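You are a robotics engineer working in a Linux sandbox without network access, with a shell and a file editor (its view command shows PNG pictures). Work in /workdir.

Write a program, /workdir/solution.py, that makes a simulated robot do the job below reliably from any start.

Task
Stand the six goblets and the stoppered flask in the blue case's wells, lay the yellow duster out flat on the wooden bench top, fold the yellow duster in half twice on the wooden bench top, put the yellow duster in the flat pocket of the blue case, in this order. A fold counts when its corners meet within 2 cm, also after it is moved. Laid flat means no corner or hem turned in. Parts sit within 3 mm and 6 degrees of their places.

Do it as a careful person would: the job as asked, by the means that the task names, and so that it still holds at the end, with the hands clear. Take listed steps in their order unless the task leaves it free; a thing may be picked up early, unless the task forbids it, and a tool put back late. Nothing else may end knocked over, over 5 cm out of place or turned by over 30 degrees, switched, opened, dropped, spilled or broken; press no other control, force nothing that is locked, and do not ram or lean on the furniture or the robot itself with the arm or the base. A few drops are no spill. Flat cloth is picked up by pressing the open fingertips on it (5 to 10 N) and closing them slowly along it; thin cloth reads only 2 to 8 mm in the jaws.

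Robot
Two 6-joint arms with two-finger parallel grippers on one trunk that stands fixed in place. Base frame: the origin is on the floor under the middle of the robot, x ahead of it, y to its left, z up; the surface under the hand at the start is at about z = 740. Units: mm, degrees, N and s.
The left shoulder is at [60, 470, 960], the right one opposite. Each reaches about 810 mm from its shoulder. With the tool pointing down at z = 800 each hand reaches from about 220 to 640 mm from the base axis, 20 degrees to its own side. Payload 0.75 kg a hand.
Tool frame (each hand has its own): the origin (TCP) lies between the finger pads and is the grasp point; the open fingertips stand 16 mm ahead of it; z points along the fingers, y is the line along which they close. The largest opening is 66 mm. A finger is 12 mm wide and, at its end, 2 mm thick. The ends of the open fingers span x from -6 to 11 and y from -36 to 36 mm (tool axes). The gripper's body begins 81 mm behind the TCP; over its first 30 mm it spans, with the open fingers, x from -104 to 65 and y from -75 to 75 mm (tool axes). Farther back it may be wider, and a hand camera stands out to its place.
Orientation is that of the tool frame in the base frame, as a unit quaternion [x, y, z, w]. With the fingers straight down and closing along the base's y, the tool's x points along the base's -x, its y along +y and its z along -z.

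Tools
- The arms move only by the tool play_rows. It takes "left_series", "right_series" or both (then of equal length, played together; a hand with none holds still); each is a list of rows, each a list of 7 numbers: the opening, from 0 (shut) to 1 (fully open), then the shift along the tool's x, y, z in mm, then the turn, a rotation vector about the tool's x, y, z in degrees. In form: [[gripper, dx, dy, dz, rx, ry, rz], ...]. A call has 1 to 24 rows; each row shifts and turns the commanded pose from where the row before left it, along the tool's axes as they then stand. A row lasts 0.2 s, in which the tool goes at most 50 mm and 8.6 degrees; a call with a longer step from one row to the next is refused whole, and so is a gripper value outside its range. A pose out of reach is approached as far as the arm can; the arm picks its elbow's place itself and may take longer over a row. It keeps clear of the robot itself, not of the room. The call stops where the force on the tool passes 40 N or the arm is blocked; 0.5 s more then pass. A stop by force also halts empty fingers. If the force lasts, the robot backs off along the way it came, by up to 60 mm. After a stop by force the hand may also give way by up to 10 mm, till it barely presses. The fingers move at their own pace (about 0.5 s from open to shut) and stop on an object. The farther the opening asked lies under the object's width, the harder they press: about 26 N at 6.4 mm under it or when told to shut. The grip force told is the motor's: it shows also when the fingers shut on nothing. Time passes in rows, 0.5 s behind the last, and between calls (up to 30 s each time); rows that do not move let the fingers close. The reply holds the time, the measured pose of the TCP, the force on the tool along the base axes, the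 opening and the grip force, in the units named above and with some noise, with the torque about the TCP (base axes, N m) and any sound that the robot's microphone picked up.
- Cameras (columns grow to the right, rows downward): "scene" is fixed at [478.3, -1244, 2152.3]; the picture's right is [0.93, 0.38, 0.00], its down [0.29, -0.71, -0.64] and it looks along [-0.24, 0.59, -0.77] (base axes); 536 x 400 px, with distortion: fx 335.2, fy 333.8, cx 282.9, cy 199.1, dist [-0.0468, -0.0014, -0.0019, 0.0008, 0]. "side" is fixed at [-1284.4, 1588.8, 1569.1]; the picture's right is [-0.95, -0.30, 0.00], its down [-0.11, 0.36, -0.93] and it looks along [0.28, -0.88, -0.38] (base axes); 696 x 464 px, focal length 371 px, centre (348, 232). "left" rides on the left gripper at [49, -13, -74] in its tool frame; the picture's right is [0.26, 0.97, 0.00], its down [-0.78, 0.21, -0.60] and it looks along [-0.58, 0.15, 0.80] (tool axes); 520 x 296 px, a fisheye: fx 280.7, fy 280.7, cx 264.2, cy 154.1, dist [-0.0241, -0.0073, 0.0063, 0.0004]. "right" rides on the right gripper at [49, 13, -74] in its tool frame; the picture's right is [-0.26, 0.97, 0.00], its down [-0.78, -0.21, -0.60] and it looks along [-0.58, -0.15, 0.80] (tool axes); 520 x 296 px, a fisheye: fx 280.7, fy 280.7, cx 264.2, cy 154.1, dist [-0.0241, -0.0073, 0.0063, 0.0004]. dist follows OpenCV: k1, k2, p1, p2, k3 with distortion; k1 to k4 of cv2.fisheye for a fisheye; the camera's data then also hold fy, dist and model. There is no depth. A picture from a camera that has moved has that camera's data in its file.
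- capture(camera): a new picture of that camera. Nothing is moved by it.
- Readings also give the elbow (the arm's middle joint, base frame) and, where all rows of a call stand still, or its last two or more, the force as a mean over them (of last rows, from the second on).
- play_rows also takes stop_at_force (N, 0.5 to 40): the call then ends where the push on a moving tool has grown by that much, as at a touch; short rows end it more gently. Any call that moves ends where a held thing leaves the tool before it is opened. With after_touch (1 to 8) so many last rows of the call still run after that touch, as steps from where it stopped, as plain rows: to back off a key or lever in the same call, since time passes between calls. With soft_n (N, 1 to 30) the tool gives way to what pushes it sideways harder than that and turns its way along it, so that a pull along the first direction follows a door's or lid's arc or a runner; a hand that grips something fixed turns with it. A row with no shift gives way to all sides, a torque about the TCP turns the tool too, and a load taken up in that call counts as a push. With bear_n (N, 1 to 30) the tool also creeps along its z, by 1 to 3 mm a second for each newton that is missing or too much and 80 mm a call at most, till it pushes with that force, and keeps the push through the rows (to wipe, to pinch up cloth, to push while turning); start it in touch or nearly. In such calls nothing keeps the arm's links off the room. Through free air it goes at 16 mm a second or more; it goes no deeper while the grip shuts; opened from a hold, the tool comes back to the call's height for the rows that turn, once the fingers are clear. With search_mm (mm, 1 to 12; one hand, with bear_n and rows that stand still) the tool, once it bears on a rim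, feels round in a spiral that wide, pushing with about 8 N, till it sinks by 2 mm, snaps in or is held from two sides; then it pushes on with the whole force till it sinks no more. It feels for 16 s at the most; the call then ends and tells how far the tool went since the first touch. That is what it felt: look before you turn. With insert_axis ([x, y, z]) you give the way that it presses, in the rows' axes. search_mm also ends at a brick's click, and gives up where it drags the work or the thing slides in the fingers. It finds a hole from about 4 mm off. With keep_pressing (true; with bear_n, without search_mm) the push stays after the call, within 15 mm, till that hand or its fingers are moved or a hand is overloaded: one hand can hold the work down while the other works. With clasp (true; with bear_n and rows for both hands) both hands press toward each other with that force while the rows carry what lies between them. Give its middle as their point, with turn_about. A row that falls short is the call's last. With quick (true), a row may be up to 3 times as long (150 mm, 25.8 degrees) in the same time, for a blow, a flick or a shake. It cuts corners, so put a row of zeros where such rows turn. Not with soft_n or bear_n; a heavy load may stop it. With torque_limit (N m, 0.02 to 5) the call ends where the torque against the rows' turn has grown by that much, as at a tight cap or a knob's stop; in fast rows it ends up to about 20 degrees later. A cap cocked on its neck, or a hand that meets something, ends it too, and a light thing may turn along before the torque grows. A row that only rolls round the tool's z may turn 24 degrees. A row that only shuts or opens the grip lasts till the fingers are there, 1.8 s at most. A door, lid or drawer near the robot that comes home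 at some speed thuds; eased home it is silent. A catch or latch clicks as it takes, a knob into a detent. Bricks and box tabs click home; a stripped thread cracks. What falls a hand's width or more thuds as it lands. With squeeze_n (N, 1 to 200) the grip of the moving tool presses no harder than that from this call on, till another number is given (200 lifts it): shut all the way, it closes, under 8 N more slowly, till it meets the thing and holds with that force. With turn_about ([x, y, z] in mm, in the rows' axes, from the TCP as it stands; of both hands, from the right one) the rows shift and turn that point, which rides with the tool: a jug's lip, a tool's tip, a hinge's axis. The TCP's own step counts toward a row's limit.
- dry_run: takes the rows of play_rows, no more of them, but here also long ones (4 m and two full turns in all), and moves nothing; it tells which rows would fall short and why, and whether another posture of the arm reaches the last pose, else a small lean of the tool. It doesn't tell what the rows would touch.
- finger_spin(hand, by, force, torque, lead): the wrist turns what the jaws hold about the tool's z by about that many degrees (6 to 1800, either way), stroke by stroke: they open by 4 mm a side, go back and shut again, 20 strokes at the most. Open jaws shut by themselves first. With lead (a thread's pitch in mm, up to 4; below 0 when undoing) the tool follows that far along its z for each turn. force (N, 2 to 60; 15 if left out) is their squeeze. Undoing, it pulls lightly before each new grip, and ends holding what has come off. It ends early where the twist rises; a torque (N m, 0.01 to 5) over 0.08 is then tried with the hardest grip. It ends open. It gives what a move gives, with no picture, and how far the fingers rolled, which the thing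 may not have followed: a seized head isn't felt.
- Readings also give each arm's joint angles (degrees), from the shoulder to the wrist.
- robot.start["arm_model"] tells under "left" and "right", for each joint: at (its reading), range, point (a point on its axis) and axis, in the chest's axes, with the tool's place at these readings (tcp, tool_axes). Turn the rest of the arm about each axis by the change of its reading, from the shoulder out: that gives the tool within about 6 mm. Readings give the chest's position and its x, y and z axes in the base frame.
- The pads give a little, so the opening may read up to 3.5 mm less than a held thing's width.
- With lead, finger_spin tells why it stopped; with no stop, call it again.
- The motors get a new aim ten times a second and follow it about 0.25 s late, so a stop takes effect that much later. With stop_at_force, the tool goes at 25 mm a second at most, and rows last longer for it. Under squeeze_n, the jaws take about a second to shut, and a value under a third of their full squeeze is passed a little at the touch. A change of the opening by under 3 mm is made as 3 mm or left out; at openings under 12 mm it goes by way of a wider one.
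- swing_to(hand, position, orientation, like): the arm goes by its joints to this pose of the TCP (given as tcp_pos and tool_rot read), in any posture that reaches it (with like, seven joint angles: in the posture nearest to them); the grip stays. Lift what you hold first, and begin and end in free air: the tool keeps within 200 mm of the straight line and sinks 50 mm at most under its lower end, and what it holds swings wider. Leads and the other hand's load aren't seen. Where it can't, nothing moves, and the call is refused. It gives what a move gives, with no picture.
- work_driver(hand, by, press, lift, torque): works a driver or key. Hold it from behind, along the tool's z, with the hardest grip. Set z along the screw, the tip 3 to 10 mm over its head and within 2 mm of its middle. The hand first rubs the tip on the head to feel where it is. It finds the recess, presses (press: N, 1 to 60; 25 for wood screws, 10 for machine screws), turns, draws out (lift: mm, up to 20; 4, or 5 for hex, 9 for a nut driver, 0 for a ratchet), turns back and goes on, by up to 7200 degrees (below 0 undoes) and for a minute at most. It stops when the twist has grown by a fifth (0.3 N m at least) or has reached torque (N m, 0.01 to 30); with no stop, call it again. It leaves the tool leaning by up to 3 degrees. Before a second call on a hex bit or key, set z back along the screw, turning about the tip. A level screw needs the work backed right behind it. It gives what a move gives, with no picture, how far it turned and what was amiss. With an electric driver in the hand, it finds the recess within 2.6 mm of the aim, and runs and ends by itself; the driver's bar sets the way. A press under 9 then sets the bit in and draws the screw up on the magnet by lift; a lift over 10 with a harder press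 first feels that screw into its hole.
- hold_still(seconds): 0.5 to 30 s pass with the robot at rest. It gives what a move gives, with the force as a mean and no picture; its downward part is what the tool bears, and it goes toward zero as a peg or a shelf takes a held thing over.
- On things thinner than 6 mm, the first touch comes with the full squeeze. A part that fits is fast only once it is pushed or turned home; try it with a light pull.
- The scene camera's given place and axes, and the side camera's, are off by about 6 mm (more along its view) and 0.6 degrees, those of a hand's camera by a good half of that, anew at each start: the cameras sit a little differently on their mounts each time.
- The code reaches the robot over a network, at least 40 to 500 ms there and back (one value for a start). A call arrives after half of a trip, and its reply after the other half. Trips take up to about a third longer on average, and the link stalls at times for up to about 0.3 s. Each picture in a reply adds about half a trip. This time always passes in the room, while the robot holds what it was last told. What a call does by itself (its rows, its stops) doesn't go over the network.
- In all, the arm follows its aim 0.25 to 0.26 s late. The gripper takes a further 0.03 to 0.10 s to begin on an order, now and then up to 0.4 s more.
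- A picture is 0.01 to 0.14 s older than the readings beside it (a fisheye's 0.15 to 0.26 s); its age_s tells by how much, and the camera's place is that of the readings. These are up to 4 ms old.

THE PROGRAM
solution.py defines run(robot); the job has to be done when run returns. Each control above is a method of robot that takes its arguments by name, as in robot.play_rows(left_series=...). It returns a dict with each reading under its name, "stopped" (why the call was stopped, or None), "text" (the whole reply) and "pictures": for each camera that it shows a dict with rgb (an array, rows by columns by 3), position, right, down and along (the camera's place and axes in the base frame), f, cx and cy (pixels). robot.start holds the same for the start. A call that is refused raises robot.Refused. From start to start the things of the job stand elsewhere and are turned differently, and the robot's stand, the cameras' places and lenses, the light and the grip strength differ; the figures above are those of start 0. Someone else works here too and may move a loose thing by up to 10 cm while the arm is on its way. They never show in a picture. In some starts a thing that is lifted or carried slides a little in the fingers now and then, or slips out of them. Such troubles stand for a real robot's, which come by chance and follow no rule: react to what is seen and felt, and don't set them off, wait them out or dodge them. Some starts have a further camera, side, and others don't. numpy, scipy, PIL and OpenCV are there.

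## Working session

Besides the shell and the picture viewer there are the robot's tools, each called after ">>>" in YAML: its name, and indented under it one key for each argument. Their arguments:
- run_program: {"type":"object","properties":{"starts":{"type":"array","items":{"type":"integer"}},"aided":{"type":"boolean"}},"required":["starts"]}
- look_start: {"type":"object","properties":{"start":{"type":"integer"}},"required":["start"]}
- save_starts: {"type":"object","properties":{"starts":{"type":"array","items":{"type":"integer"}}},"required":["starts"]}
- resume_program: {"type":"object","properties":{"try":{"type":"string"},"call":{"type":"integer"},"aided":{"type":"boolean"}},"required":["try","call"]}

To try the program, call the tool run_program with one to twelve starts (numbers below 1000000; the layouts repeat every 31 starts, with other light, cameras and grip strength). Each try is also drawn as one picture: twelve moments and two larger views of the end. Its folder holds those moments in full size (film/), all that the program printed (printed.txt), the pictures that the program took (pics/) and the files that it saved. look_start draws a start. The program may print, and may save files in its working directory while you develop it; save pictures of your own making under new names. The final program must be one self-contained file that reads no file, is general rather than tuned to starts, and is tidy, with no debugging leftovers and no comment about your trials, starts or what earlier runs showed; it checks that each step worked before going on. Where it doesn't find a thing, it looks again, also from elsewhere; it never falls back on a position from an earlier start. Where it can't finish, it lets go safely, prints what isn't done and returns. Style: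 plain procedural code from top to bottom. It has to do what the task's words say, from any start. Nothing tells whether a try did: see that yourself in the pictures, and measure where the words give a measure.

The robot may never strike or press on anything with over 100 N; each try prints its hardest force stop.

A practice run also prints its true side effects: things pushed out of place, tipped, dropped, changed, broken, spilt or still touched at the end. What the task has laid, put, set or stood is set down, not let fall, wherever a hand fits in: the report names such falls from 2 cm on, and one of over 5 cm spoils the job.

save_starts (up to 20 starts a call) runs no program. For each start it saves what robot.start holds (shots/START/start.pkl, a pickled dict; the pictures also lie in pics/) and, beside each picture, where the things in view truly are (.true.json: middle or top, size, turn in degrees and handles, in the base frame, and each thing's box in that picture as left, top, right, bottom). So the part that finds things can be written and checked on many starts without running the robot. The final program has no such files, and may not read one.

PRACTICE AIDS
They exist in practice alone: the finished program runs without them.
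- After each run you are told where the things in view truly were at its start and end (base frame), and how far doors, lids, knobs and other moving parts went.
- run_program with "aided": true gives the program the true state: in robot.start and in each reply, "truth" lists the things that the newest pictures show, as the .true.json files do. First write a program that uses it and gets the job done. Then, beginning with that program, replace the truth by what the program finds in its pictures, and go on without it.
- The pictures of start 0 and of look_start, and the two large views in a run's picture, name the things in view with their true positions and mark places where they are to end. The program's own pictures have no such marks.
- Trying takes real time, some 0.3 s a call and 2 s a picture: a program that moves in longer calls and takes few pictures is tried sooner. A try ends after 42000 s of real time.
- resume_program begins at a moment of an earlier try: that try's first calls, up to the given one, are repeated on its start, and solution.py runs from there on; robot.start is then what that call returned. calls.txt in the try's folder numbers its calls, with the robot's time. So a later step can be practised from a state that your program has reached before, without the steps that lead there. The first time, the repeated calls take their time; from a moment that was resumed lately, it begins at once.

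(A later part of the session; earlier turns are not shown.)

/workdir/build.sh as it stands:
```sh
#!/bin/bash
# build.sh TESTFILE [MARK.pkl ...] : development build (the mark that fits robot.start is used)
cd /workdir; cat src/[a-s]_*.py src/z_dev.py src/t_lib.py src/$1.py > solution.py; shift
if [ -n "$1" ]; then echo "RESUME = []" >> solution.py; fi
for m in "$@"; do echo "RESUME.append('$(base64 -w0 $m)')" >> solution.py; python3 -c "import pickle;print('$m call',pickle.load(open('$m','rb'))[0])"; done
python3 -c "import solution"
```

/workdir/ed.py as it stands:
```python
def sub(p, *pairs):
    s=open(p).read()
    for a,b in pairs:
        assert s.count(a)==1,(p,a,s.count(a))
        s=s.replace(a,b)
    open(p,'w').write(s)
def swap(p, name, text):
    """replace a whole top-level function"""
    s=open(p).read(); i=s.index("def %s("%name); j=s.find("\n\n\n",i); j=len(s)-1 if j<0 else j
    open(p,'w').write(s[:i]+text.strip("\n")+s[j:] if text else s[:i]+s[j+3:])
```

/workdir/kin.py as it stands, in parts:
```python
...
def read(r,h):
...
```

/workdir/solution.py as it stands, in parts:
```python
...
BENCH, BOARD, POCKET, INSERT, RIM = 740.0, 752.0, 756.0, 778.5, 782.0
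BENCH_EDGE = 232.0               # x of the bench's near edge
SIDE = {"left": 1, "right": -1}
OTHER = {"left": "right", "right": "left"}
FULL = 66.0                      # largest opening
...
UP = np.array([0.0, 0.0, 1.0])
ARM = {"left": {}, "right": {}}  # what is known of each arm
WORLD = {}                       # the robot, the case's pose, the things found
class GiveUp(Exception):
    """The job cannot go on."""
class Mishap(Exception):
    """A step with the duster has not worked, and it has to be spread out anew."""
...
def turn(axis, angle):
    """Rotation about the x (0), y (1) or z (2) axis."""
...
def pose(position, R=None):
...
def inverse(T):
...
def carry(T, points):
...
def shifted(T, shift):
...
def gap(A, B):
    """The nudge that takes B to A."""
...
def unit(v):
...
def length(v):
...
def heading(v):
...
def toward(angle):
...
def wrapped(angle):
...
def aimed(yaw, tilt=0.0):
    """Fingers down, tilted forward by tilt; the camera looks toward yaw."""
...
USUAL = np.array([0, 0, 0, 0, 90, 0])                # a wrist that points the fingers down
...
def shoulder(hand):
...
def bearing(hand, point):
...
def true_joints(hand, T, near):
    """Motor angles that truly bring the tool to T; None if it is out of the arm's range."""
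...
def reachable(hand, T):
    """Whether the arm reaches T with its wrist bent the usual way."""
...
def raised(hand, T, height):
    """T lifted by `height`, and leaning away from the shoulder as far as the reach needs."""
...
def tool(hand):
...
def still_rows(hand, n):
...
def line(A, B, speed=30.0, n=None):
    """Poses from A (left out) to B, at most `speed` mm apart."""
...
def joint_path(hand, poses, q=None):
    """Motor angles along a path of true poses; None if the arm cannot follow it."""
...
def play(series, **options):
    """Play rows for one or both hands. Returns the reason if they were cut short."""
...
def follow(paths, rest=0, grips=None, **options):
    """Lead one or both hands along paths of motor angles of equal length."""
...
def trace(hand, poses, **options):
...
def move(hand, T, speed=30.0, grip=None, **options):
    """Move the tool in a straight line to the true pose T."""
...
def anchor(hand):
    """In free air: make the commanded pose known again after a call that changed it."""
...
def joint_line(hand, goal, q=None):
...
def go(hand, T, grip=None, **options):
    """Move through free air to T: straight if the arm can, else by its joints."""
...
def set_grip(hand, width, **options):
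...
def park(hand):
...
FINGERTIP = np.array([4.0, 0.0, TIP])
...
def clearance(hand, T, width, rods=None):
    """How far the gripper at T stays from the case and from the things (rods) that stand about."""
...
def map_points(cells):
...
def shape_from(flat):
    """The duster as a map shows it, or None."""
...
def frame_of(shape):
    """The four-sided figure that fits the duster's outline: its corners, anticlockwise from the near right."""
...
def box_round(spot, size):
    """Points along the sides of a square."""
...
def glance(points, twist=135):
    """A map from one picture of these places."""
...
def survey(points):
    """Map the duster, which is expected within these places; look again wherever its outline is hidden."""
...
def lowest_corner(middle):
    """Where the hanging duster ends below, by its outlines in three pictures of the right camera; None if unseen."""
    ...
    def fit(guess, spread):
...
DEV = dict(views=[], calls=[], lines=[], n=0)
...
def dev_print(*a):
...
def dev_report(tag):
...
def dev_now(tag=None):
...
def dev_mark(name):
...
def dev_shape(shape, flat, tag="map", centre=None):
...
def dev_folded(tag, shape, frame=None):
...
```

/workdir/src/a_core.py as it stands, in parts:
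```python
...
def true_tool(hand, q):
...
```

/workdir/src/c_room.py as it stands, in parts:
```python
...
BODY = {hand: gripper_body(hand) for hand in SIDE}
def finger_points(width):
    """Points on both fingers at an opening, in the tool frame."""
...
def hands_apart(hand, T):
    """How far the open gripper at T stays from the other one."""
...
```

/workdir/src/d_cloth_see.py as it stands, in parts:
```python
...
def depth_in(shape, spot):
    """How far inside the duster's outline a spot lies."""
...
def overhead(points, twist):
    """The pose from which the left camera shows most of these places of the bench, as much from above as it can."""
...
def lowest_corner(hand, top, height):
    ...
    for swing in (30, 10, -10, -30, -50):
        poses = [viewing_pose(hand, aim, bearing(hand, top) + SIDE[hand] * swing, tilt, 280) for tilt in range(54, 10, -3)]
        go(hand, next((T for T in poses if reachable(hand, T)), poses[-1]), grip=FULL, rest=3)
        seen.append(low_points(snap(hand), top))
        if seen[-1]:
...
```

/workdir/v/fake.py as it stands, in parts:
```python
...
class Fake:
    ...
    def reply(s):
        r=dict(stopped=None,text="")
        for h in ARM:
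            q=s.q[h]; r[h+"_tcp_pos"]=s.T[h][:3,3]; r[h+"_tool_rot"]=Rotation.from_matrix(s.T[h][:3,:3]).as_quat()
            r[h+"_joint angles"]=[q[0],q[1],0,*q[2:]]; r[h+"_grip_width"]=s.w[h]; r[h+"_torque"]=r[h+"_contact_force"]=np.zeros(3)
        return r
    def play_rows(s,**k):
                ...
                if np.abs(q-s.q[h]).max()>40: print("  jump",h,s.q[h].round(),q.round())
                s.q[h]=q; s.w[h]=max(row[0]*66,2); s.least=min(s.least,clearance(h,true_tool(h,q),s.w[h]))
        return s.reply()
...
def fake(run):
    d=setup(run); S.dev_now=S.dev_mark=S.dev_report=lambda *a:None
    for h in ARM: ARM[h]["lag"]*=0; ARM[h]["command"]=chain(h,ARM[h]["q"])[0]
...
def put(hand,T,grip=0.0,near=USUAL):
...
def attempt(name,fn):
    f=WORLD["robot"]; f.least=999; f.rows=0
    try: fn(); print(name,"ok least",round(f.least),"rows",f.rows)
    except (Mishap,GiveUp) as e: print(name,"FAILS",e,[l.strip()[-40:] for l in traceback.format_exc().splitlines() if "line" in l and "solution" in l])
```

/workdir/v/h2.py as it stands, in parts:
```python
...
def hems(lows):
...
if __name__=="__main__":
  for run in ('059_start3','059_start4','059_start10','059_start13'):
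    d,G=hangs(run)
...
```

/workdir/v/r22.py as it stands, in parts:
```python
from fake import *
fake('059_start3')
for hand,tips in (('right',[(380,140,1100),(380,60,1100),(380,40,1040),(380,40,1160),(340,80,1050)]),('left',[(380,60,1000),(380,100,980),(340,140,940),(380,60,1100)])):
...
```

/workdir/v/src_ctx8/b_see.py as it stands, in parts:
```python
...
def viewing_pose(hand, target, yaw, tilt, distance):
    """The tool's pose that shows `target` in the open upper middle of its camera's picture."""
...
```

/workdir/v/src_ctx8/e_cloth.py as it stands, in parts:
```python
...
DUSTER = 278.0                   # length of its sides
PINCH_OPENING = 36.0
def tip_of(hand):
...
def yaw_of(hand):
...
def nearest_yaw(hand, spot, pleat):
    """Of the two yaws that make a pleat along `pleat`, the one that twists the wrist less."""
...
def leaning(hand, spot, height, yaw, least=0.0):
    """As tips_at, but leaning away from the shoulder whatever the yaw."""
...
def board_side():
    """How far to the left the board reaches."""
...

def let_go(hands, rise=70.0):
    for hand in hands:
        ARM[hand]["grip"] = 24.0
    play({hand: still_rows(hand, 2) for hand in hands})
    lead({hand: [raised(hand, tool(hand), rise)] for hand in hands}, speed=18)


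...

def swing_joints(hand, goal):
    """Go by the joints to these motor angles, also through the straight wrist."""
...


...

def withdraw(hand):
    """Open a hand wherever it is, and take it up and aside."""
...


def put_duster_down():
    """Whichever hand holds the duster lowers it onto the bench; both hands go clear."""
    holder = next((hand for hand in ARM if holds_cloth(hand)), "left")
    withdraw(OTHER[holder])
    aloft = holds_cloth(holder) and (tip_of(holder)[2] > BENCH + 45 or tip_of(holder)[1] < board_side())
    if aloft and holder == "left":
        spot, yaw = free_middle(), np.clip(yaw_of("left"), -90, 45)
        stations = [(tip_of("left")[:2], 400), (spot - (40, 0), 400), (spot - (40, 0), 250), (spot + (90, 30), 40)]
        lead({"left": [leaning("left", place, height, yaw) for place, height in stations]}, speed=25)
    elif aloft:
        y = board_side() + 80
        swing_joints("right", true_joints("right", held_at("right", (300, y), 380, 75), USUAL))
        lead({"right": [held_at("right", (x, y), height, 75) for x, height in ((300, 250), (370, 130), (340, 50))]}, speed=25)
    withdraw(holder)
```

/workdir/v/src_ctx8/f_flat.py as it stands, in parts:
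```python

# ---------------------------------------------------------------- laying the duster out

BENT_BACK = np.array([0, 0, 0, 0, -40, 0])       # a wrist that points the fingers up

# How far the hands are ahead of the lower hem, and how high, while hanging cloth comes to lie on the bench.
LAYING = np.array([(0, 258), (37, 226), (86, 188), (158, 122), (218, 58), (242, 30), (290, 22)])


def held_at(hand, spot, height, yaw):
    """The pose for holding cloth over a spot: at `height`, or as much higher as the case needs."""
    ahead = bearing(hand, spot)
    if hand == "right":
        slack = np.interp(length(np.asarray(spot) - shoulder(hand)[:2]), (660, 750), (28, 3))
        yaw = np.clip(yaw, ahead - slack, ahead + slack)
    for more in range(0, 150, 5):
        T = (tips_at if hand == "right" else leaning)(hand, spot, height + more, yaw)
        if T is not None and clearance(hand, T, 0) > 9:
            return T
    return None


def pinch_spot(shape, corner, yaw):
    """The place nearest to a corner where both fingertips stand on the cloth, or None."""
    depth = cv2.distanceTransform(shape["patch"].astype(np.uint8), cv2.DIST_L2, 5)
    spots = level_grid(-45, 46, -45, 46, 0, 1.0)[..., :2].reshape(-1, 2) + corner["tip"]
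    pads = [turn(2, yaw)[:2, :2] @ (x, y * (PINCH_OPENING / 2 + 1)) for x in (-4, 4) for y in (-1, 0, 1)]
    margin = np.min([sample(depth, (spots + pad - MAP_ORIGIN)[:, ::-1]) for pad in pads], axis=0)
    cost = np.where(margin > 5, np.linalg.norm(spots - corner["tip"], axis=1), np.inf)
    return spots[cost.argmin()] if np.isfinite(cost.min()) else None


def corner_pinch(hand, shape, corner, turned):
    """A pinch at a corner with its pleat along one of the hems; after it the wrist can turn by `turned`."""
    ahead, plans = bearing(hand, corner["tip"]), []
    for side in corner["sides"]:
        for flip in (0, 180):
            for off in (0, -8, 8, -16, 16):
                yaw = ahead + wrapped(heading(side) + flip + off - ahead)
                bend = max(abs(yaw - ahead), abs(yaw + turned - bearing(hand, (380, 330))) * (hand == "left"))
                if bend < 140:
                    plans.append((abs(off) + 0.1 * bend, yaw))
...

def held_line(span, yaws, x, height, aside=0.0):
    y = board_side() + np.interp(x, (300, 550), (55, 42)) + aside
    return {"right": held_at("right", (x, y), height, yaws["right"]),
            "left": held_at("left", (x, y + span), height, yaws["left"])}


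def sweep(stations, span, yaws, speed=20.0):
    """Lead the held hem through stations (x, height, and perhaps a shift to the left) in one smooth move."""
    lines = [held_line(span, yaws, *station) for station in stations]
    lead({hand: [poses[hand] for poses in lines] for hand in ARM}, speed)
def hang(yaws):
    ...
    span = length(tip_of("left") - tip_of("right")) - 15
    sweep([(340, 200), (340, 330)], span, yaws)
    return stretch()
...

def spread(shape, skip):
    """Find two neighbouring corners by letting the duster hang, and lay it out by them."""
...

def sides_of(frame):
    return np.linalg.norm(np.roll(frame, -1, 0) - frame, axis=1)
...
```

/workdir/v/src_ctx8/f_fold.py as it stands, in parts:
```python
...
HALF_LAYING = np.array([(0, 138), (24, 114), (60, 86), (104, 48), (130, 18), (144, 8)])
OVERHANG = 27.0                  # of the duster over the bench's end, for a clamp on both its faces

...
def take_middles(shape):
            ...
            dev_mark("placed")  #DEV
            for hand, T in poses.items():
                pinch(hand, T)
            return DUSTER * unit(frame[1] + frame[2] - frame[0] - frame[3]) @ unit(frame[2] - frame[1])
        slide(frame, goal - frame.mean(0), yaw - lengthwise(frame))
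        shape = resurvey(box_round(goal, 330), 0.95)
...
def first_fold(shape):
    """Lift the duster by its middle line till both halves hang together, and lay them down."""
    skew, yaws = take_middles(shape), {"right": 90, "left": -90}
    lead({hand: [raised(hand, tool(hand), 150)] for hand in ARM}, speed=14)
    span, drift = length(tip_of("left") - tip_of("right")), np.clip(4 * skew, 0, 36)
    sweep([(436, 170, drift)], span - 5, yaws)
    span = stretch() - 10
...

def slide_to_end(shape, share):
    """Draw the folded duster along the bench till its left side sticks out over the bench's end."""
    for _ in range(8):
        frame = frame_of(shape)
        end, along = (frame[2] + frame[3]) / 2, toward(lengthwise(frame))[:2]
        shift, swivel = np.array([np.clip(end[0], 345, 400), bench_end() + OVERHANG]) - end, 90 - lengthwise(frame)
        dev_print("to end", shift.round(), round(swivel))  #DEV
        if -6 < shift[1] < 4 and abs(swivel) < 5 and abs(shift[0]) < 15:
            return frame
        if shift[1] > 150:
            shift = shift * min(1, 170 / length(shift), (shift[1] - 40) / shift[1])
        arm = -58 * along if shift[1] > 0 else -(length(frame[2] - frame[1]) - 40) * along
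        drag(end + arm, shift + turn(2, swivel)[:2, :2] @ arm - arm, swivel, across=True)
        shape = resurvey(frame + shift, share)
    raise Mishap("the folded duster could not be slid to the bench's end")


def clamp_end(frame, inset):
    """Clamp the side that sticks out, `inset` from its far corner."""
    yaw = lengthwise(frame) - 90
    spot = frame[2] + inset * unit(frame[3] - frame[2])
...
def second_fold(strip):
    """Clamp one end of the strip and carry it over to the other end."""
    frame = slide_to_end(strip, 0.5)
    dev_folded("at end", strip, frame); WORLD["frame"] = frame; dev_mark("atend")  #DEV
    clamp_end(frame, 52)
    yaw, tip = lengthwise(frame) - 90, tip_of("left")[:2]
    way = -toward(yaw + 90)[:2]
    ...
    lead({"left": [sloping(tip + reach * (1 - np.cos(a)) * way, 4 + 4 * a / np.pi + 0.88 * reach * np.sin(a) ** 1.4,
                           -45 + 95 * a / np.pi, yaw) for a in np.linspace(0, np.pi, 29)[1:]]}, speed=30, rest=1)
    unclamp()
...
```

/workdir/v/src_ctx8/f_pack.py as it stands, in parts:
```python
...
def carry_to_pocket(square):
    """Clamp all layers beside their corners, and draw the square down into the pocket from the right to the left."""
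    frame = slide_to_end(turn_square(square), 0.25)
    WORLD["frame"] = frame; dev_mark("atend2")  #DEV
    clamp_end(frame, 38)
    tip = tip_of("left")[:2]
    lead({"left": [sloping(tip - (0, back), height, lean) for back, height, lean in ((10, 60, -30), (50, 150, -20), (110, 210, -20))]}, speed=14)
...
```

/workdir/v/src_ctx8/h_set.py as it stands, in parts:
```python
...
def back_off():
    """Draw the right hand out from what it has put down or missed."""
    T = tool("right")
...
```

```bash
cd /workdir; python3 - <<'E'
from ed import *
p='src/e_cloth.py'
swap(p,'tips_at','''def tool_at(tip, yaw, tilt, roll=0.0):
    R = aimed(yaw, tilt) @ turn(2, roll)
    return pose(np.asarray(tip) - R @ FINGERTIP, R)


def stance(T):
    """A pose as the fingertips' place, its yaw, its tilt and its roll."""
    tilt = np.degrees(np.arccos(np.clip(-T[2, 2], -1, 1)))
    yaw = heading(T[:, 2]) if tilt > 20 else heading(T[:, 1]) - 90
    return np.r_[carry(T, FINGERTIP), wrapped(yaw), tilt, heading(aimed(yaw, tilt).T @ T[:3, 0])]


def wheel(A, B):
    """Poses from A to B with the fingertips going straight, while yaw, tilt and roll each change evenly."""
    return [tool_at(s[:3], *s[3:]) for s in np.linspace(stance(A), stance(B), 25)[1:]]


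def tips_at(hand, spot, height, yaw, tilt=0.0):
    """The pose with the fingertips `height` over a spot of the bench, tilted as far as the reach needs."""
    for t in np.arange(tilt, 91, 2.0):
        T = tool_at((spot[0], spot[1], BENCH + height), yaw, t)
        if reachable(hand, T) and reachable(hand, shifted(T, 8 * toward(bearing(hand, spot)))):
            return T
    return None
''')
swap(p,'leaning','''def leaning(hand, spot, height, yaw):
    """As tips_at, but leaning away from the shoulder whatever the yaw."""
    ahead = bearing(hand, spot)
    for lean in np.arange(0, 91, 2.0):
        T = tool_at((spot[0], spot[1], BENCH + height), ahead, lean, ahead - yaw)
        if reachable(hand, T) and reachable(hand, shifted(T, 8 * toward(ahead))):
            return T
    return None


def held_at(hand, spot, height, yaw):
    """The pose for holding cloth over a spot: at `height`, or as much higher as the case needs."""
    ahead = bearing(hand, spot)
    if hand == "right":
        slack = np.interp(length(np.asarray(spot) - shoulder(hand)[:2]), (660, 750), (28, 3)) * np.interp(height, (420, 600), (1, 0))
        yaw = np.clip(yaw, ahead - slack, ahead + slack)
    for more in range(0, 150, 5):
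        T = (tips_at if hand == "right" else leaning)(hand, spot, height + more, yaw)
        if T is not None and clearance(hand, T, 0) > 9:
            return T
    return None
''')
swap(p,'pinch','''def pinch(hand, T):
    """Press the fingertips on the cloth, close them along it and lift a little. Tells whether they hold it."""
    far = length(tool(hand)[:2, 3] - T[:2, 3]) > 60
    if (far and go(hand, raised(hand, T, np.clip(tool(hand)[2, 3] - T[2, 3], 60, 170)), grip=PINCH_OPENING)
            or go(hand, raised(hand, T, 40), grip=PINCH_OPENING) or move(hand, T, speed=14)):
        raise Mishap("the way to the duster is not free")
    press = dict(bear_n=6, insert_axis=(T[:3, :3].T @ -UP).tolist())
    play({hand: still_rows(hand, 6)}, **press)
    dev_print("pinch", hand, carry(T, FINGERTIP).round(), "yaw", round(yaw_of(hand)), "tilt", round(np.degrees(np.arccos(-T[2, 2]))), "down", gap(tool(hand), T).round(1), ARM[hand]["force"])  #DEV
    for _ in range(3):
        widths = np.r_[np.arange(ARM[hand]["width"] - 4, 0, -4), 0, 0, 0]
        if not play({hand: [[w / FULL, 0.05 * (-1) ** k, 0, 0, 0, 0, 0] for k, w in enumerate(widths)]}, **press):
            break
    ARM[hand]["grip"] = 0.0
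    move(hand, raised(hand, T, 14), speed=12)
    anchor(hand)
    dev_print(" width", ARM[hand]["width"])  #DEV
    return holds_cloth(hand)
''')
swap(p,'let_go','''def let_go(hands, rise=70.0):
    for hand in hands:
        ARM[hand]["grip"] = 30.0
    play({hand: still_rows(hand, 2) for hand in hands})
    lead({hand: [raised(hand, tool(hand), rise)] for hand in hands}, speed=18)
''')
swap(p,'slide','''def slide(shape, shift, swivel):
    """Shift and turn the flat duster, pulling it where it follows by itself."""
    middle, way = shape["middle"], unit(shift)
    aside = np.clip(107 ** 2 * np.radians(swivel) / max(length(shift), 1), -85, 85) * np.array([way[1], -way[0]])
    for ahead, share in product((135, 110, 85, 65, 45, 25, 0), (1, 0.6, 0.2)):
        arm = ahead * way + share * aside
        moved = shift + turn(2, swivel)[:2, :2] @ arm - arm
        if (depth_in(shape, middle + arm) > 36 and min(0, moved[0]) + (middle + arm)[0] > BENCH_EDGE + 25
                and drag(middle + arm, moved, swivel)):
            return
''')
swap(p,'swing_joints','')
swap(p,'withdraw','''def point_down(hand):
    """Bring a hand, however its wrist is turned, to its own side of the free bench with the fingers slanting down."""
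    spot = (320, board_side() + 30) if hand == "right" else (350, board_side() + 330)
    goal = held_at(hand, spot, 400, -90 * SIDE[hand])
    for _ in range(3):
        anchor(hand)
        if not follow({hand: joint_path(hand, wheel(tool(hand), goal)) or joint_line(hand, true_joints(hand, goal, USUAL))}):
            return


def withdraw(hand):
    """Open a hand wherever it is, and take it up and aside."""
    set_grip(hand, 40 if tip_of(hand)[2] < RIM + 30 else FULL)
    if tool(hand)[2, 2] > 0:
        point_down(hand)
    elif tip_of(hand)[2] < 950:
        go(hand, raised(hand, tool(hand), 960 - tip_of(hand)[2]))
    park(hand)
''')
swap(p,'put_duster_down','''def put_duster_down():
    """Whichever hand holds the duster lowers it onto the bench; both hands go clear."""
    holder = next((hand for hand in ARM if holds_cloth(hand)), "left")
    withdraw(OTHER[holder])
    x, y, z = tip_of(holder)
    if holds_cloth(holder) and (z > BENCH + 45 or y < board_side() or x < BENCH_EDGE + 30):
        if z < BENCH + 330:
            go(holder, raised(holder, tool(holder), BENCH + 330 - z))
        point_down(holder)
        stations = ((360, 250, 360), (420, 240, 200), (520, 220, 40)) if holder == "left" else ((290, 100, 360), (320, 90, 180), (370, 60, 50))
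        for x, y, height in stations:
            go(holder, held_at(holder, (x, board_side() + y), height, -75 * SIDE[holder]))
    withdraw(holder)
''')
s=open('src/f_flat.py').read()
keep=s[s.index('def held_line('):s.index('def spread(')]
rest=s[s.index('def sides_of('):]
open('src/f_flat.py','w').write('''

# ---------------------------------------------------------------- laying the duster out

# Where the hanging duster's lowest corner is to be for each hand to take it, and how high the other hand can hold it.
CORNER_PLACE = {"left": np.array([380.0, 70.0, 1000.0]), "right": np.array([380.0, 80.0, 1110.0])}
HIGHEST = {"left": 1440.0, "right": 1370.0}
DIAGONAL_SPAN = 340.0            # between the hands, at least, when they hold opposite corners
INSET = 58.0                     # of a pinch from the hems: nearer to a corner, its crease would curl that corner

# How far the hands are ahead of the lower hem, and how high, while hanging cloth comes to lie on the bench.
LAYING = np.array([(0, 258), (37, 226), (86, 188), (158, 122), (218, 58), (242, 30), (290, 22)])


def take_heap(shape, attempt):
    """Pinch the cloth well inside the place that stands out farthest."""
    way = shape["outline"][np.argmax(np.linalg.norm(shape["outline"] - shape["middle"], axis=1))] - shape["middle"]
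    best = shape["middle"] + max(length(way) - 80, 0) * unit(way)
    spots = map_points(np.argwhere(shape["patch"])[::53])
    costs = [length(spot - best) + 4 * max(26 - depth_in(shape, spot), 0) for spot in spots]
    for spot, twist in product(spots[np.argsort(costs)], (0, 45, 90)):
        T = pinch_pose("left", spot, nearest_yaw("left", spot, heading(way) + twist + 45 * attempt))
        if T is not None and spot[0] > BENCH_EDGE + 22:
            if not pinch("left", T):
                raise Mishap("a pinch missed")
            return
    raise GiveUp("the duster lies out of reach")


def swing_paths(hand, T, q):
    """Paths that bring this hand from T, under the other one, to its side with the cloth between them; or None."""
    other, apart = OTHER[hand], tip_of(OTHER[hand]) - carry(T, FINGERTIP)
    span, y = length(apart) - 20, board_side() + 30
    lower = wheel(T, held_at(hand, (320, y) if hand == "right" else (350, y + span), 400, -90 * SIDE[hand]))
    yaws = (-50, np.interp(span, (200, 300), (0, -90))) if other == "left" else (60, 90)
    upper = []
    for P, k in zip(lower, np.linspace(0, 1, len(lower) + 1)[1:]):
        tip = carry(P, FINGERTIP) + span * unit((1 - k) * unit(apart) + k * SIDE[other] * np.array([0.1, 1, 0]))
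        upper.append(held_at(other, tip[:2], min(tip[2], HIGHEST[other]) - BENCH, np.interp(k, (0, 1), yaws)))
    paths = {hand: joint_path(hand, lower, q), other: None if any(P is None for P in upper) else joint_path(other, upper)}
    return None if None in paths.values() else paths


def clamp_plan(hand, tip, hems):
    """How to come at a hanging corner from below with a finger on each face: the way there, and the swing after it."""
    normal, hold, plans = unit(np.cross(*hems)), tip + 28 * unit(unit(hems[0] + hems[1]) + 0.7 * UP), []
    for aside, tilt in product((40, 50, 60), range(150, 99, -10)):
        yaw = bearing(hand, tip) - SIDE[hand] * aside
        x, y, z = aimed(yaw, tilt).T @ normal
        for roll in {wrapped(2 * heading((y, -x))) / 2 + flip for flip in (0, 180, -180)}:
            if abs(roll) < 125:
                plans.append((40 * abs(z) - tilt / 2 + abs(roll) / 4 + abs(aside - 50) / 5, tool_at(hold, yaw, tilt, roll)))
    for _, T in sorted(plans, key=lambda plan: plan[0]):
        before = shifted(T, -100 * T[:3, 2])
        path = joint_path(hand, wheel(tool(hand), before) + line(before, T, 14))
        if path and min(q[4] for q in path) > 15 and clearance(hand, before, FULL) > 20:
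            swing = swing_paths(hand, T, path[-1])
            if swing:
                dev_print("clamp", hand, stance(T).round(), "normal off", round(np.degrees(np.arcsin(abs(normal @ T[:3, 2])))))  #DEV
                return path, swing
    return None


def take_lowest(hand):
    """With the duster hanging from the other hand, clamp its lowest corner and bring the hands level. Returns their span."""
    other, place = OTHER[hand], CORNER_PLACE[hand]
    top = place + (1370 - place[2]) * UP
    lead({other: [raised(other, tool(other), max(BENCH + 380 - tip_of(other)[2], 0))]}, speed=28)
    for attempt in range(5):
        top[2] = min(top[2], HIGHEST[other])
        lead({other: [held_at(other, top[:2], top[2] - BENCH, -50 * SIDE[other] + 30 * (attempt % 2))]}, speed=25, rest=8)
        corner = lowest_corner(hand, tip_of(other), place[2])
        plan = corner and clamp_plan(hand, *corner)
        if not plan:
            top += np.clip(place - corner[0], -60, 60) if corner else (0, 0, 70 * (-1) ** (attempt + 1))
            continue
        if not follow({hand: plan[0]}, rest=2) and clamp(hand):
            span = length(tip_of(other) - tip_of(hand))
            dev_print("clamped", ARM[hand]["width"], "span", round(span), "corners in tool", sorted(carry(inverse(tool(hand)), dev_now()).round().tolist(), key=length)[:2])  #DEV
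            if follow(plan[1]) or not all(map(holds_cloth, ARM)):
                raise Mishap("the hands could not be brought level")
            return span
        set_grip(hand, FULL)
        follow({hand: plan[0][::-1]})
    raise Mishap("the hanging duster's lowest corner was missed")


def trailing_corner(shape):
    """The right angle that fits the draped duster's near end: its tip, and the heading of its hem toward the right hand."""
    points = shape["outline"][~shape["doubtful"] & (shape["outline"][:, 0] > BENCH_EDGE + 6)]
    points, fits = points[np.linalg.norm(points - points[np.argmin(points @ toward(-15)[:2])], axis=1) < 110], []
    for angle in range(-93, -20, 3):
        local = points @ turn(2, angle)[:2, :2]
        fits.append(((local - local.min(0)).min(1).mean(), angle, turn(2, angle)[:2, :2] @ local.min(0)))
    _, angle, tip = min(fits, key=lambda fit: fit[0])
    dev_print("apex", tip.round(), angle, "slack", round(min(f[0] for f in fits), 1)); dev_report("")  #DEV
    return tip, angle


def take_third_corner(span):
    """The duster hangs doubled between opposite corners: draw it onto the bench over the near edge, and move the left
    hand to the upper of the two corners that trail. Tells whether it holds there."""
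    y = board_side() + 45
    stations = [(200, 300, 225, 300), (200, 150, 225, 150), (300, 135, 330, 125), (400, 60, 490, 45)]
    lead({"right": [held_at("right", (x, y), height, 85) for x, height, _, _ in stations],
          "left": [held_at("left", (far, y + np.sqrt((span - 12) ** 2 - (far - x) ** 2)), height, -90) for x, _, far, height in stations]}, speed=22)
    dev_now("draped")  #DEV
    let_go(["left"], rise=110)
    for inset in (INSET, INSET + 12):
        shape = shape_from(glance(box_round((BENCH_EDGE + 80, y + 200), 170), twist=45))
        dev_shape(shape, None, "glance")  #DEV
        if shape is None or shape["doubtful"].mean() > 0.9:
            return False
        tip, angle = trailing_corner(shape)
        spot = tip + turn(2, angle)[:2, :2] @ (inset, inset)
        T = pinch_pose("left", spot, angle)
        if T is None or depth_in(shape, spot) < 40 or spot[0] < BENCH_EDGE + 25 or hands_apart("left", T) < 20:
            return False
        if pinch("left", T):
            return True
        let_go(["left"], rise=110)
    return False


'''+keep.replace('span, yaws, x','span, x').replace('yaws["right"]','85').replace('yaws["left"]','-90').replace('span, yaws, speed','span, speed').replace('span, yaws, *','span, *').replace('(yaws)','()').replace(', span, yaws)',', span)')+'''def spread(shape, attempt):
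    """Hand over hand, get hold of two opposite corners, then of two neighbouring ones, and lay the duster out by them."""
    take_heap(shape, attempt)
    holder = "left"
    for _ in range(8):
        span = take_lowest(OTHER[holder])
        if span > DIAGONAL_SPAN:
            dev_mark("diagonal")  #DEV
            holder = "left"
            if take_third_corner(span) and 0.58 * DUSTER < hang() < 0.9 * DUSTER:
                dev_now("hung")  #DEV
                lay_flat()
                return park("right")
        let_go([holder], rise=40)
        park(holder)
        holder = OTHER[holder]
    raise Mishap("no two neighbouring corners were found")


'''+rest)
swap('src/f_flat.py','iron','''def full_square(shape):
    """The square of the duster's size that holds its outline and touches most of it: its middle and its axes."""
    points, fits = shape["outline"][::3], []
    for angle in range(90):
        axes = turn(2, angle)[:2, :2]
        local = points @ axes
        for middle in product(*zip(local.min(0) + DUSTER / 2, local.max(0) - DUSTER / 2)):
            inside = DUSTER / 2 - np.abs(local - middle).max(1)
            fits.append((np.exp(-(inside / 3) ** 2).sum() - np.sum(inside < -8), axes @ middle, axes))
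    return max(fits, key=lambda fit: fit[0])[1:]


def ironing_stroke(shape, count):
    """The drag that unrolls the largest part of the duster that is tucked under."""
    middle, axes = full_square(shape)
    rim = box_round((0, 0), DUSTER) @ axes.T
    lack = np.array([max(-depth_in(shape, middle + point), 0) for point in rim])
    worst = rim[lack.argmax()] if lack.max() > 7 else axes @ turn(2, 90 * count)[:2, :2] @ (100, 100)
    weights = (lack ** 2 + 1) * (np.linalg.norm(rim - worst, axis=1) < 190)
    dev_print("lack", round(lack.max()), "at", worst.round())  #DEV
    return -np.clip(2.2 * lack.max() + 25, 58, 165) * unit(weights @ rim)


def iron(shape):
    """Draw the duster along the bench, away from whatever is tucked under, till it lies flat or gets no better."""
    areas = []
    while shape is not None and shape["area"] > 0.62 * DUSTER ** 2 and not lies_flat(shape):
        areas.append(shape["area"])
        if len(areas) > 11 or len(areas) > 4 and areas[-1] < areas[-5] + 400:
            break
        stroke = ironing_stroke(shape, len(areas))
        low = (BENCH_EDGE - 10, board_side() + 15) - shape["outline"].min(0)
        high = (680, board_side() + 570) - shape["outline"].max(0)
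        shift = np.clip(stroke, low, high)
        if shift @ unit(stroke) < min(0.7 * length(stroke), 70):
            shift = np.clip(-stroke, low, high)
        slide(shape, shift, 0)
        shape = survey(box_round(shape["middle"] + shift, 320))
        dev_report("ironed")  #DEV
    return shape
''')
sub('src/f_fold.py',('''            for hand, T in poses.items():
                pinch(hand, T)
''','''            if not all(pinch(hand, T) for hand, T in poses.items()):
                raise Mishap("a pinch missed")
'''),('slide(frame, goal','slide(shape, goal'),
('''    skew, yaws = take_middles(shape), {"right": 90, "left": -90}
''','''    skew = take_middles(shape)
'''),('span - 5, yaws)','span - 5)'),('span, yaws, speed','span, speed'))
E
sed -n '/^def held_line/,/^def spread/p' src/f_flat.py; ./build.sh t_cloth; python3 names.py solution.py
```

```text
def held_line(span, x, height, aside=0.0):
    y = board_side() + np.interp(x, (300, 550), (55, 42)) + aside
    return {"right": held_at("right", (x, y), height, 85),
            "left": held_at("left", (x, y + span), height, -90)}


def sweep(stations, span, speed=20.0):
    """Lead the held hem through stations (x, height, and perhaps a shift to the left) in one smooth move."""
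    lines = [held_line(span, *station) for station in stations]
    lead({hand: [poses[hand] for poses in lines] for hand in ARM}, speed)


def hang():
    """Lift the duster clear of the bench with both hands and draw it taut; returns the span."""
    span = length(tip_of("left") - tip_of("right")) - 15
    sweep([(340, 200), (340, 330)], span)
    return stretch()


def lay_flat():
    """Hang the duster by the two held corners and draw it down flat toward the robot."""
    span = length(tip_of("left") - tip_of("right"))
    start = next(x for x in range(540, 400, -4) if all(held_line(span, x, h)["right"] is not None for h in (300, 258)))
    sweep([(start, 300)], span)
    play({hand: still_rows(hand, 4) for hand in ARM})
    sweep([(max(start - ahead, 225), height) for ahead, height in LAYING], span)
    let_go(list(ARM))


def spread(shape, attempt):
unused: ['gripper_body', 'look', 'on_level', 'stand_set']
twice: set()
```

```bash
cd /workdir; sed -i 's/held_at("right", (x, y), height, 85),$/held_at("right", (x, y), height, 88),/' src/f_flat.py; ./build.sh t_cloth; cd v; python3 - <<'E'
s=open('fake.py').read()
s=s.replace("s.least=min(s.least,clearance(h,true_tool(h,q),s.w[h]))","s.least=min(s.least,clearance(h,true_tool(h,q),s.w[h]))")
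s=s.replace('''        for h in ARM:
            for row in k.get(h+"_series",[]):
''','''        for i in range(max(len(k.get(h+"_series",[])) for h in ARM)):
            if i%2: s.apart=min(getattr(s,'apart',999),cdist(*[carry(true_tool(h,s.q[h]),np.vstack([finger_points(s.w[h]),BODY[h]])[::3]) for h in ARM]).min())
            for h,row in [(h,k[h+"_series"][i]) for h in ARM if h+"_series" in k]:
''')
s=s.replace('f.least=999; f.rows=0','f.least=f.apart=999; f.rows=0').replace('"rows",f.rows','"apart",round(f.apart),"rows",f.rows')
s=s.replace("S.dev_now=S.dev_mark=S.dev_report=lambda *a:None","S.dev_mark=S.dev_report=lambda *a:None; S.dev_now=lambda *a:np.zeros((4,3))")
open('fake.py','w').write(s)
E
cat > r23.py <<'E'
from fake import *
import sys
for run in ('059_start3','059_start13'):
  f=fake(run); print(run,'bs',round(board_side()))
  for k,(hang,phi) in enumerate(((200,0),(250,45),(300,90),(362,135))):
    def stub(hand,top,height):
        for swing in (30,10,-10,-30,-50):
            poses=[viewing_pose(hand,np.r_[top[:2],max(top[2]-H,height-70)+30],bearing(hand,top)+SIDE[hand]*swing,tilt,280) for tilt in range(54,10,-3)]
            go(hand,next((T for T in poses if reachable(hand,T)),poses[-1]),grip=FULL)
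        a=toward(phi); return top-H*UP+20*toward(phi*3), [unit(UP+a),unit(UP-a)]
    S.lowest_corner=stub
    put('left',pinch_pose('left',(480,330),0)); put('right',pose([300,-430,1010],aimed(0)),66)
    DEV['lines'].clear(); t0=time.time()
    H=hang; attempt('R takes %d'%hang,lambda: take_lowest('right'))
    attempt(' let go',lambda:(let_go(['left'],40),park('left')))
    H=362; attempt(' L takes',lambda: take_lowest('left'))
    print('   ',[l[l.index(']')+2:] for l in DEV['lines'] if 'clamp ' in l],round(time.time()-t0))
    if k==0:
        S.glance=lambda *a,**k: (go('left',overhead(a[0],45),grip=66),None)[1]; S.shape_from=lambda f:None; S.dev_shape=lambda *a:None
        attempt(' drape',lambda: take_third_corner(362))
        T=pinch_pose('left',(345,board_side()+240),-60); print('   apart',hands_apart('left',T),tip_of('right').round())
        attempt(' pinch',lambda: pinch('left',T)); attempt(' hang',S.hang); attempt(' lay',lay_flat)
    elif k==1: attempt(' put down',put_duster_down)
    elif k==2: ARM['left']['grip']=66; attempt(' put down R',put_duster_down)
E
python3 r23.py
```

```text
059_start3 bs 88
R takes 200 FAILS a pose of the right hand is out of its reach ['/solution.py", line 1344, in take_lowest', ' "/workdir/solution.py", line 419, in go']
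 let go ok least 343 apart 182 rows 20
 L takes FAILS the hands could not be brought level ['/solution.py", line 1353, in take_lowest']
    ['clamp left [ 400.   70. 1036. -110.  130.  -61.] normal off 46'] 0
 drape ok least 41 apart 101 rows 83
   apart 66.34909839977576 [400. 133. 800.]
 pinch ok least 90 apart 44 rows 34
 hang ok least 52 apart 40 rows 51
 lay ok least 9 apart 5 rows 92
R takes 250 FAILS a pose of the right hand is out of its reach ['/solution.py", line 1344, in take_lowest', ' "/workdir/solution.py", line 419, in go']
 let go ok least 343 apart 183 rows 20
 L takes FAILS the hands could not be brought level ['/solution.py", line 1353, in take_lowest']
    ['clamp left [ 366.   84. 1036. -112.  120.  -12.] normal off 20'] 0
 put down ok least 129 apart 214 rows 72
R takes 300 ok least 21 apart 150 rows 151
 let go ok least 343 apart 181 rows 12
 L takes ok least 64 apart 170 rows 129
    ['clamp right [ 380.   60. 1098.   99.  150.   -8.] normal off 4', 'clamp left [ 380.   50. 1036.  -93.  130.    2.] normal off 2'] 1
 put down R ok least 44 apart 157 rows 74
R takes 362 ok least 25 apart 170 rows 150
 let go ok least 343 apart 212 rows 18
 L takes ok least 188 apart 170 rows 129
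    ['clamp right [ 394.   94. 1036.  109.  120.   13.] normal off 22', 'clamp left [ 394.   84. 1036.  -89.  100.   10.] normal off 43'] 1
059_start13 bs -10
R takes 200 FAILS a pose of the right hand is out of its reach ['/solution.py", line 1344, in take_lowest', ' "/workdir/solution.py", line 419, in go']
 let go ok least 343 apart 183 rows 20
 L takes FAILS the hands could not be brought level ['/solution.py", line 1353, in take_lowest']
    ['clamp left [ 400.   70. 1036. -110.  130.  -61.] normal off 46'] 0
 drape ok least 43 apart 40 rows 75
   apart 24.259390324135936 [400.  35. 800.]
 pinch ok least 90 apart 4 rows 34
 hang ok least 55 apart 3 rows 51
 lay ok least 11 apart 2 rows 90
R takes 250 FAILS a pose of the right hand is out of its reach ['/solution.py", line 1344, in take_lowest', ' "/workdir/solution.py", line 419, in go']
 let go ok least 343 apart 185 rows 20
 L takes FAILS the hands could not be brought level ['/solution.py", line 1353, in take_lowest']
    ['clamp left [ 366.   84. 1036. -102.  130.  -23.] normal off 25'] 0
 put down ok least 129 apart 160 rows 71
R takes 300 ok least 37 apart 145 rows 151
 let go ok least 343 apart 133 rows 12
 L takes ok least 64 apart 169 rows 129
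    ['clamp right [ 380.   60. 1098.   99.  150.   -8.] normal off 4', 'clamp left [ 380.   50. 1036.  -93.  130.    2.] normal off 2'] 1
 put down R ok least 55 apart 160 rows 71
R takes 362 ok least 27 apart 168 rows 150
 let go ok least 343 apart 160 rows 18
 L takes ok least 195 apart 169 rows 129
    ['clamp right [ 394.   94. 1036.  119.  110.    5.] normal off 15', 'clamp left [ 394.   84. 1036.  -89.  100.   10.] normal off 43'] 1
```

```bash
cd /workdir; python3 - <<'E'
from ed import *
sub('src/e_cloth.py',('def held_at(hand, spot, height, yaw):','def held_at(hand, spot, height, yaw, tilt=34.0):'),
('''        T = (tips_at if hand == "right" else leaning)(hand, spot, height + more, yaw)
''','''        T = tips_at(hand, spot, height + more, yaw, tilt) if hand == "right" else leaning(hand, spot, height + more, yaw)
'''),
('''    """The pose for holding cloth over a spot: at `height`, or as much higher as the case needs."""''','''    """The pose for holding cloth over a spot: at `height`, or as much higher as the case needs.

    The right hand is tilted by at least `tilt`, which keeps its bracket from the left hand."""'''))
sub('src/f_flat.py',('held_at("right", (x, y), height, 88),','held_at("right", (x, y), height, 88, 34 if span < 225 else 10),'))
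sub('src/d_cloth_see.py',('''        poses = [viewing_pose(hand, aim, bearing(hand, top) + SIDE[hand] * swing, tilt, 280) for tilt in range(54, 10, -3)]
        go(hand, next((T for T in poses if reachable(hand, T)), poses[-1]), grip=FULL, rest=3)
''','''        poses = [viewing_pose(hand, aim - lower * UP, bearing(hand, top) + SIDE[hand] * swing, tilt, 280)
                 for lower in (0, 30, 60, 120) for tilt in sorted(range(24, 79, 3), key=lambda t: abs(t - 54))]
        go(hand, next(T for T in poses if reachable(hand, T)), grip=FULL, rest=3)
'''))
E
./build.sh t_cloth; cd v; python3 - <<'E'
s=open('r23.py').read()
s=s.replace("for tilt in range(54,10,-3)]","for tilt in sorted(range(24,79,3),key=lambda t:abs(t-54))]")
open('r23.py','w').write(s)
E
python3 r23.py
```

```text
059_start3 bs 88
R takes 200 ok least 51 apart 114 rows 153
 let go ok least 343 apart 104 rows 12
 L takes ok least 56 apart 170 rows 129
    ['clamp right [ 400.   80. 1198.  108.  150.   69.] normal off 28', 'clamp left [ 400.   70. 1036. -110.  130.  -61.] normal off 46'] 1
 drape ok least 41 apart 105 rows 83
   apart 70.64966928330762 [400. 133. 800.]
 pinch ok least 90 apart 49 rows 34
 hang ok least 55 apart 42 rows 51
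 lay ok least 10 apart 29 rows 92
R takes 250 ok least 26 apart 127 rows 151
 let go ok least 343 apart 150 rows 11
 L takes ok least 108 apart 170 rows 129
    ['clamp right [ 366.   94. 1148.  112.  150.  117.] normal off 27', 'clamp left [ 366.   84. 1036. -112.  120.  -12.] normal off 20'] 1
 put down ok least 129 apart 214 rows 72
R takes 300 ok least 21 apart 150 rows 151
 let go ok least 343 apart 181 rows 12
 L takes ok least 64 apart 170 rows 129
    ['clamp right [ 380.   60. 1098.   99.  150.   -8.] normal off 4', 'clamp left [ 380.   50. 1036.  -93.  130.    2.] normal off 2'] 1
 put down R ok least 42 apart 158 rows 74
R takes 362 ok least 25 apart 170 rows 150
 let go ok least 343 apart 212 rows 18
 L takes ok least 188 apart 170 rows 129
    ['clamp right [ 394.   94. 1036.  109.  120.   13.] normal off 22', 'clamp left [ 394.   84. 1036.  -89.  100.   10.] normal off 43'] 1
059_start13 bs -10
R takes 200 ok least 54 apart 79 rows 153
 let go ok least 343 apart 64 rows 14
 L takes ok least 56 apart 169 rows 129
    ['clamp right [ 400.   80. 1198.  108.  150.   69.] normal off 28', 'clamp left [ 400.   70. 1036. -110.  130.  -61.] normal off 46'] 1
 drape ok least 40 apart 84 rows 82
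   apart 71.63827811482408 [400.  35. 800.]
 pinch ok least 90 apart 46 rows 33
 hang ok least 55 apart 42 rows 51
 lay ok least 10 apart 29 rows 90
R takes 250 ok least 29 apart 118 rows 151
 let go ok least 343 apart 104 rows 13
 L takes ok least 59 apart 169 rows 129
    ['clamp right [ 366.   94. 1148.  112.  150.  117.] normal off 27', 'clamp left [ 366.   84. 1036. -102.  130.  -23.] normal off 25'] 1
 put down ok least 129 apart 165 rows 71
R takes 300 ok least 37 apart 149 rows 151
 let go ok least 343 apart 138 rows 12
 L takes ok least 64 apart 169 rows 129
    ['clamp right [ 380.   60. 1098.   99.  150.   -8.] normal off 4', 'clamp left [ 380.   50. 1036.  -93.  130.    2.] normal off 2'] 1
 put down R ok least 42 apart 165 rows 71
R takes 362 ok least 27 apart 171 rows 150
 let go ok least 343 apart 165 rows 18
 L takes ok least 195 apart 169 rows 129
    ['clamp right [ 394.   94. 1036.  119.  110.    5.] normal off 15', 'clamp left [ 394.   84. 1036.  -89.  100.   10.] normal off 43'] 1
```

```bash
cd /workdir; python3 - <<'E'
from ed import *
p='src/f_fold.py'
sub(p,('OVERHANG = 27.0 ','OVERHANG = 25.0 '))
swap(p,'slide_to_end','''def slide_to_end(shape, share):
    """Draw the folded duster along the bench till its left side sticks out over the bench's end."""
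    size = min(sides_of(frame_of(shape))[[1, 3]].mean(), DUSTER if share > 0.3 else DUSTER / 2 + 8)
    for _ in range(8):
        frame = frame_of(shape)
        along = toward(lengthwise(frame))[:2]
        if frame[:, 1].max() > bench_end():      # what droops looks shorter than it is
            frame[2:] += (size - (frame[2:].mean(0) - frame[:2].mean(0)) @ along) * along
        end = frame[2:].mean(0)
        shift, swivel = np.array([np.clip(end[0], 345, 395), bench_end() + OVERHANG]) - end, 90 - lengthwise(frame)
        dev_print("to end", shift.round(), round(swivel), "size", round(size))  #DEV
        if -5 < shift[1] < 5 and abs(swivel) < 5 and abs(shift[0]) < 15:
            return frame
        if shift[1] > 150:
            shift = shift * min(1, 170 / length(shift), (shift[1] - 40) / shift[1])
        arm = -58 * along if shift[1] > 0 else -(size - 40) * along
        drag(end + arm, shift + turn(2, swivel)[:2, :2] @ arm - arm, swivel, across=True)
        shape = resurvey(frame + shift, share)
    raise Mishap("the folded duster could not be slid to the bench's end")
''')
swap(p,'clamp_end','''def clamp_end(shape, share, inset):
    """Slide the folded duster to the bench's end, and clamp what sticks out `inset` from its far corner."""
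    for _ in range(3):
        frame = slide_to_end(shape, share)
        dev_folded("at end", shape, frame); WORLD["frame"] = frame; dev_mark("atend%d" % round(1 / share))  #DEV
        yaw = lengthwise(frame) - 90
        spot = frame[2] + inset * unit(frame[3] - frame[2])
        poses = [sloping(spot + (bench_end() + 2 - spot[1]) * toward(yaw + 90)[:2], 2, -lean, yaw) for lean in range(56, 30, -4)]
        T = next((T for T in poses if reachable("left", shifted(T, -60 * T[:3, 2]))), poses[-1])
        before = shifted(T, -50 * T[:3, 2])
        go("left", shifted(before, 70 * UP), grip=FULL)
        trace("left", line(tool("left"), before) + line(before, T, 12), rest=2)
        if clamp("left"):
            dev_print("clamp tip", tip_of("left").round(1), ARM["left"]["width"], ARM["left"]["force"], stance(T).round()); dev_now("clamped")  #DEV
            return frame, stance(T)[4]
        unclamp()
        shape = resurvey(frame, share)
    raise Mishap("the clamp at the bench's end missed")
''')
sub(p,('''    frame = slide_to_end(strip, 0.5)
    dev_folded("at end", strip, frame); WORLD["frame"] = frame; dev_mark("atend")  #DEV
    clamp_end(frame, 52)
''','''    frame, lean = clamp_end(strip, 0.5, 52)
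'''),('-45 + 95 * a / np.pi, yaw)','(50 + lean) * a / np.pi - lean, yaw)'))
sub('src/f_pack.py',('''    frame = slide_to_end(turn_square(square), 0.25)
    WORLD["frame"] = frame; dev_mark("atend2")  #DEV
    clamp_end(frame, 38)
''','''    clamp_end(turn_square(square), 0.25, 38)
'''))
E
./build.sh t_cloth; python3 names.py solution.py
```

```text
unused: ['gripper_body', 'look', 'on_level', 'stand_set']
twice: set()
```

>>> run_program:
  starts: [3,13]
  aided: true

```text
start 3: the program ran to its end; ended at 1550 s after 679 calls; force stops 0; side effects: none; picture: runs/060_start3/film.png
truly, at the start (base frame, mm): small goblet middle [522.0, -309.0, 782.0], turned 81.0 degrees; small goblet middle [310.0, -241.0, 782.0], turned -147.0 degrees; small goblet middle [375.0, -161.0, 782.0], turned -26.0 degrees; small goblet middle [423.0, -244.0, 782.0], turned -159.0 degrees; small goblet middle [484.0, -172.0, 782.0], turned -30.0 degrees; small goblet middle [450.0, -302.0, 782.0], turned -76.0 degrees; engraved flask middle [555.0, -175.0, 805.0], turned -90.0 degrees; flask stopper middle [511.0, -257.0, 771.0], turned 36.0 degrees; yellow duster middle [518.0, 335.0, 757.0], its own corners [[425.0, 293.0, 741.0], [437.0, 372.0, 741.0], [604.0, 340.0, 741.0], [515.0, 242.0, 741.0]], 29% lying open; wooden bench top top [630.0, 110.0, 740.0], turned 90.0 degrees; flat pocket of the blue case top [384.0, -17.0, 756.0], turned 90.0 degrees; goblet set board middle [445.0, -110.0, 753.0], turned -90.0 degrees; blue presentation case middle [445.0, -17.0, 767.0], turned -90.0 degrees
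truly, at the end (base frame, mm): small goblet middle [522.0, -309.0, 782.0], turned 81.0 degrees; small goblet middle [310.0, -241.0, 782.0], turned -147.0 degrees; small goblet middle [375.0, -161.0, 782.0], turned -26.0 degrees; small goblet middle [423.0, -244.0, 782.0], turned -159.0 degrees; small goblet middle [485.0, -174.0, 782.0], turned -31.0 degrees; small goblet middle [450.0, -302.0, 782.0], turned -76.0 degrees; engraved flask middle [555.0, -175.0, 805.0], turned -90.0 degrees; flask stopper middle [511.0, -257.0, 771.0], turned 36.0 degrees; yellow duster middle [441.0, 296.0, 755.0], its own corners [[319.0, 286.0, 741.0], [414.0, 372.0, 749.0], [555.0, 340.0, 747.0], [485.0, 350.0, 757.0]], 29% lying open; wooden bench top top [630.0, 110.0, 740.0], turned 90.0 degrees; flat pocket of the blue case top [385.0, -17.0, 756.0], turned 90.0 degrees; goblet set board middle [445.0, -110.0, 753.0], turned -90.0 degrees
truly, parts that move: brown carton left bottom flap turns from 90 (shut) to 0 (open) degrees: 0 at the start, 0 to 0 on the way, 0 at the end; brown carton front bottom flap turns from 90 (shut) to 0 (open) degrees: 0 at the start, 0 to 0 on the way, 0 at the end
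                       ^^^^^^^^^^^^^^^^^^^^^^^^^^
<run_path>.GiveUp: dev budget

start 13: the program ran to its end; ended at 1002 s after 514 calls; force stops 0; side effects: none; picture: runs/060_start13/film.png
truly, at the start (base frame, mm): small goblet middle [320.0, -275.0, 782.0], turned -90.0 degrees; small goblet middle [332.0, -334.0, 782.0], turned 93.0 degrees; small goblet middle [374.0, -265.0, 782.0], turned 101.0 degrees; small goblet middle [420.0, -341.0, 782.0], turned -163.0 degrees; small goblet middle [504.0, -295.0, 782.0], turned 19.0 degrees; small goblet middle [504.0, -361.0, 782.0], turned 126.0 degrees; engraved flask middle [586.0, -266.0, 805.0], turned 74.0 degrees; flask stopper middle [386.0, -401.0, 771.0], turned -123.0 degrees; yellow duster middle [555.0, 274.0, 757.0], its own corners [[447.0, 268.0, 741.0], [501.0, 313.0, 769.0], [649.0, 287.0, 741.0], [554.0, 190.0, 741.0]], 25% lying open; wooden bench top top [630.0, 10.0, 740.0], turned 90.0 degrees; flat pocket of the blue case top [385.0, -117.0, 756.0], turned 90.0 degrees; goblet set board middle [445.0, -210.0, 753.0], turned -90.0 degrees; blue presentation case middle [445.0, -117.0, 767.0], turned -90.0 degrees
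truly, at the end (base frame, mm): small goblet middle [320.0, -275.0, 782.0], turned -90.0 degrees; small goblet middle [332.0, -334.0, 782.0], turned 93.0 degrees; small goblet middle [374.0, -265.0, 782.0], turned 101.0 degrees; small goblet middle [420.0, -341.0, 782.0], turned -163.0 degrees; small goblet middle [504.0, -295.0, 782.0], turned 19.0 degrees; small goblet middle [504.0, -361.0, 782.0], turned 126.0 degrees; engraved flask middle [586.0, -266.0, 805.0], turned 74.0 degrees; flask stopper middle [386.0, -401.0, 771.0], turned -123.0 degrees; yellow duster middle [456.0, 219.0, 753.0], its own corners [[328.0, 231.0, 741.0], [395.0, 267.0, 741.0], [559.0, 211.0, 744.0], [474.0, 257.0, 741.0]], 26% lying open; wooden bench top top [630.0, 10.0, 740.0], turned 90.0 degrees; flat pocket of the blue case top [385.0, -117.0, 756.0], turned 90.0 degrees; goblet set board middle [445.0, -210.0, 753.0], turned -90.0 degrees; blue presentation case middle [445.0, -117.0, 767.0], turned -90.0 degrees
                       ^^^^^^^^^^^^^^^^^^^^^^^^^^
<run_path>.GiveUp: dev budget
```

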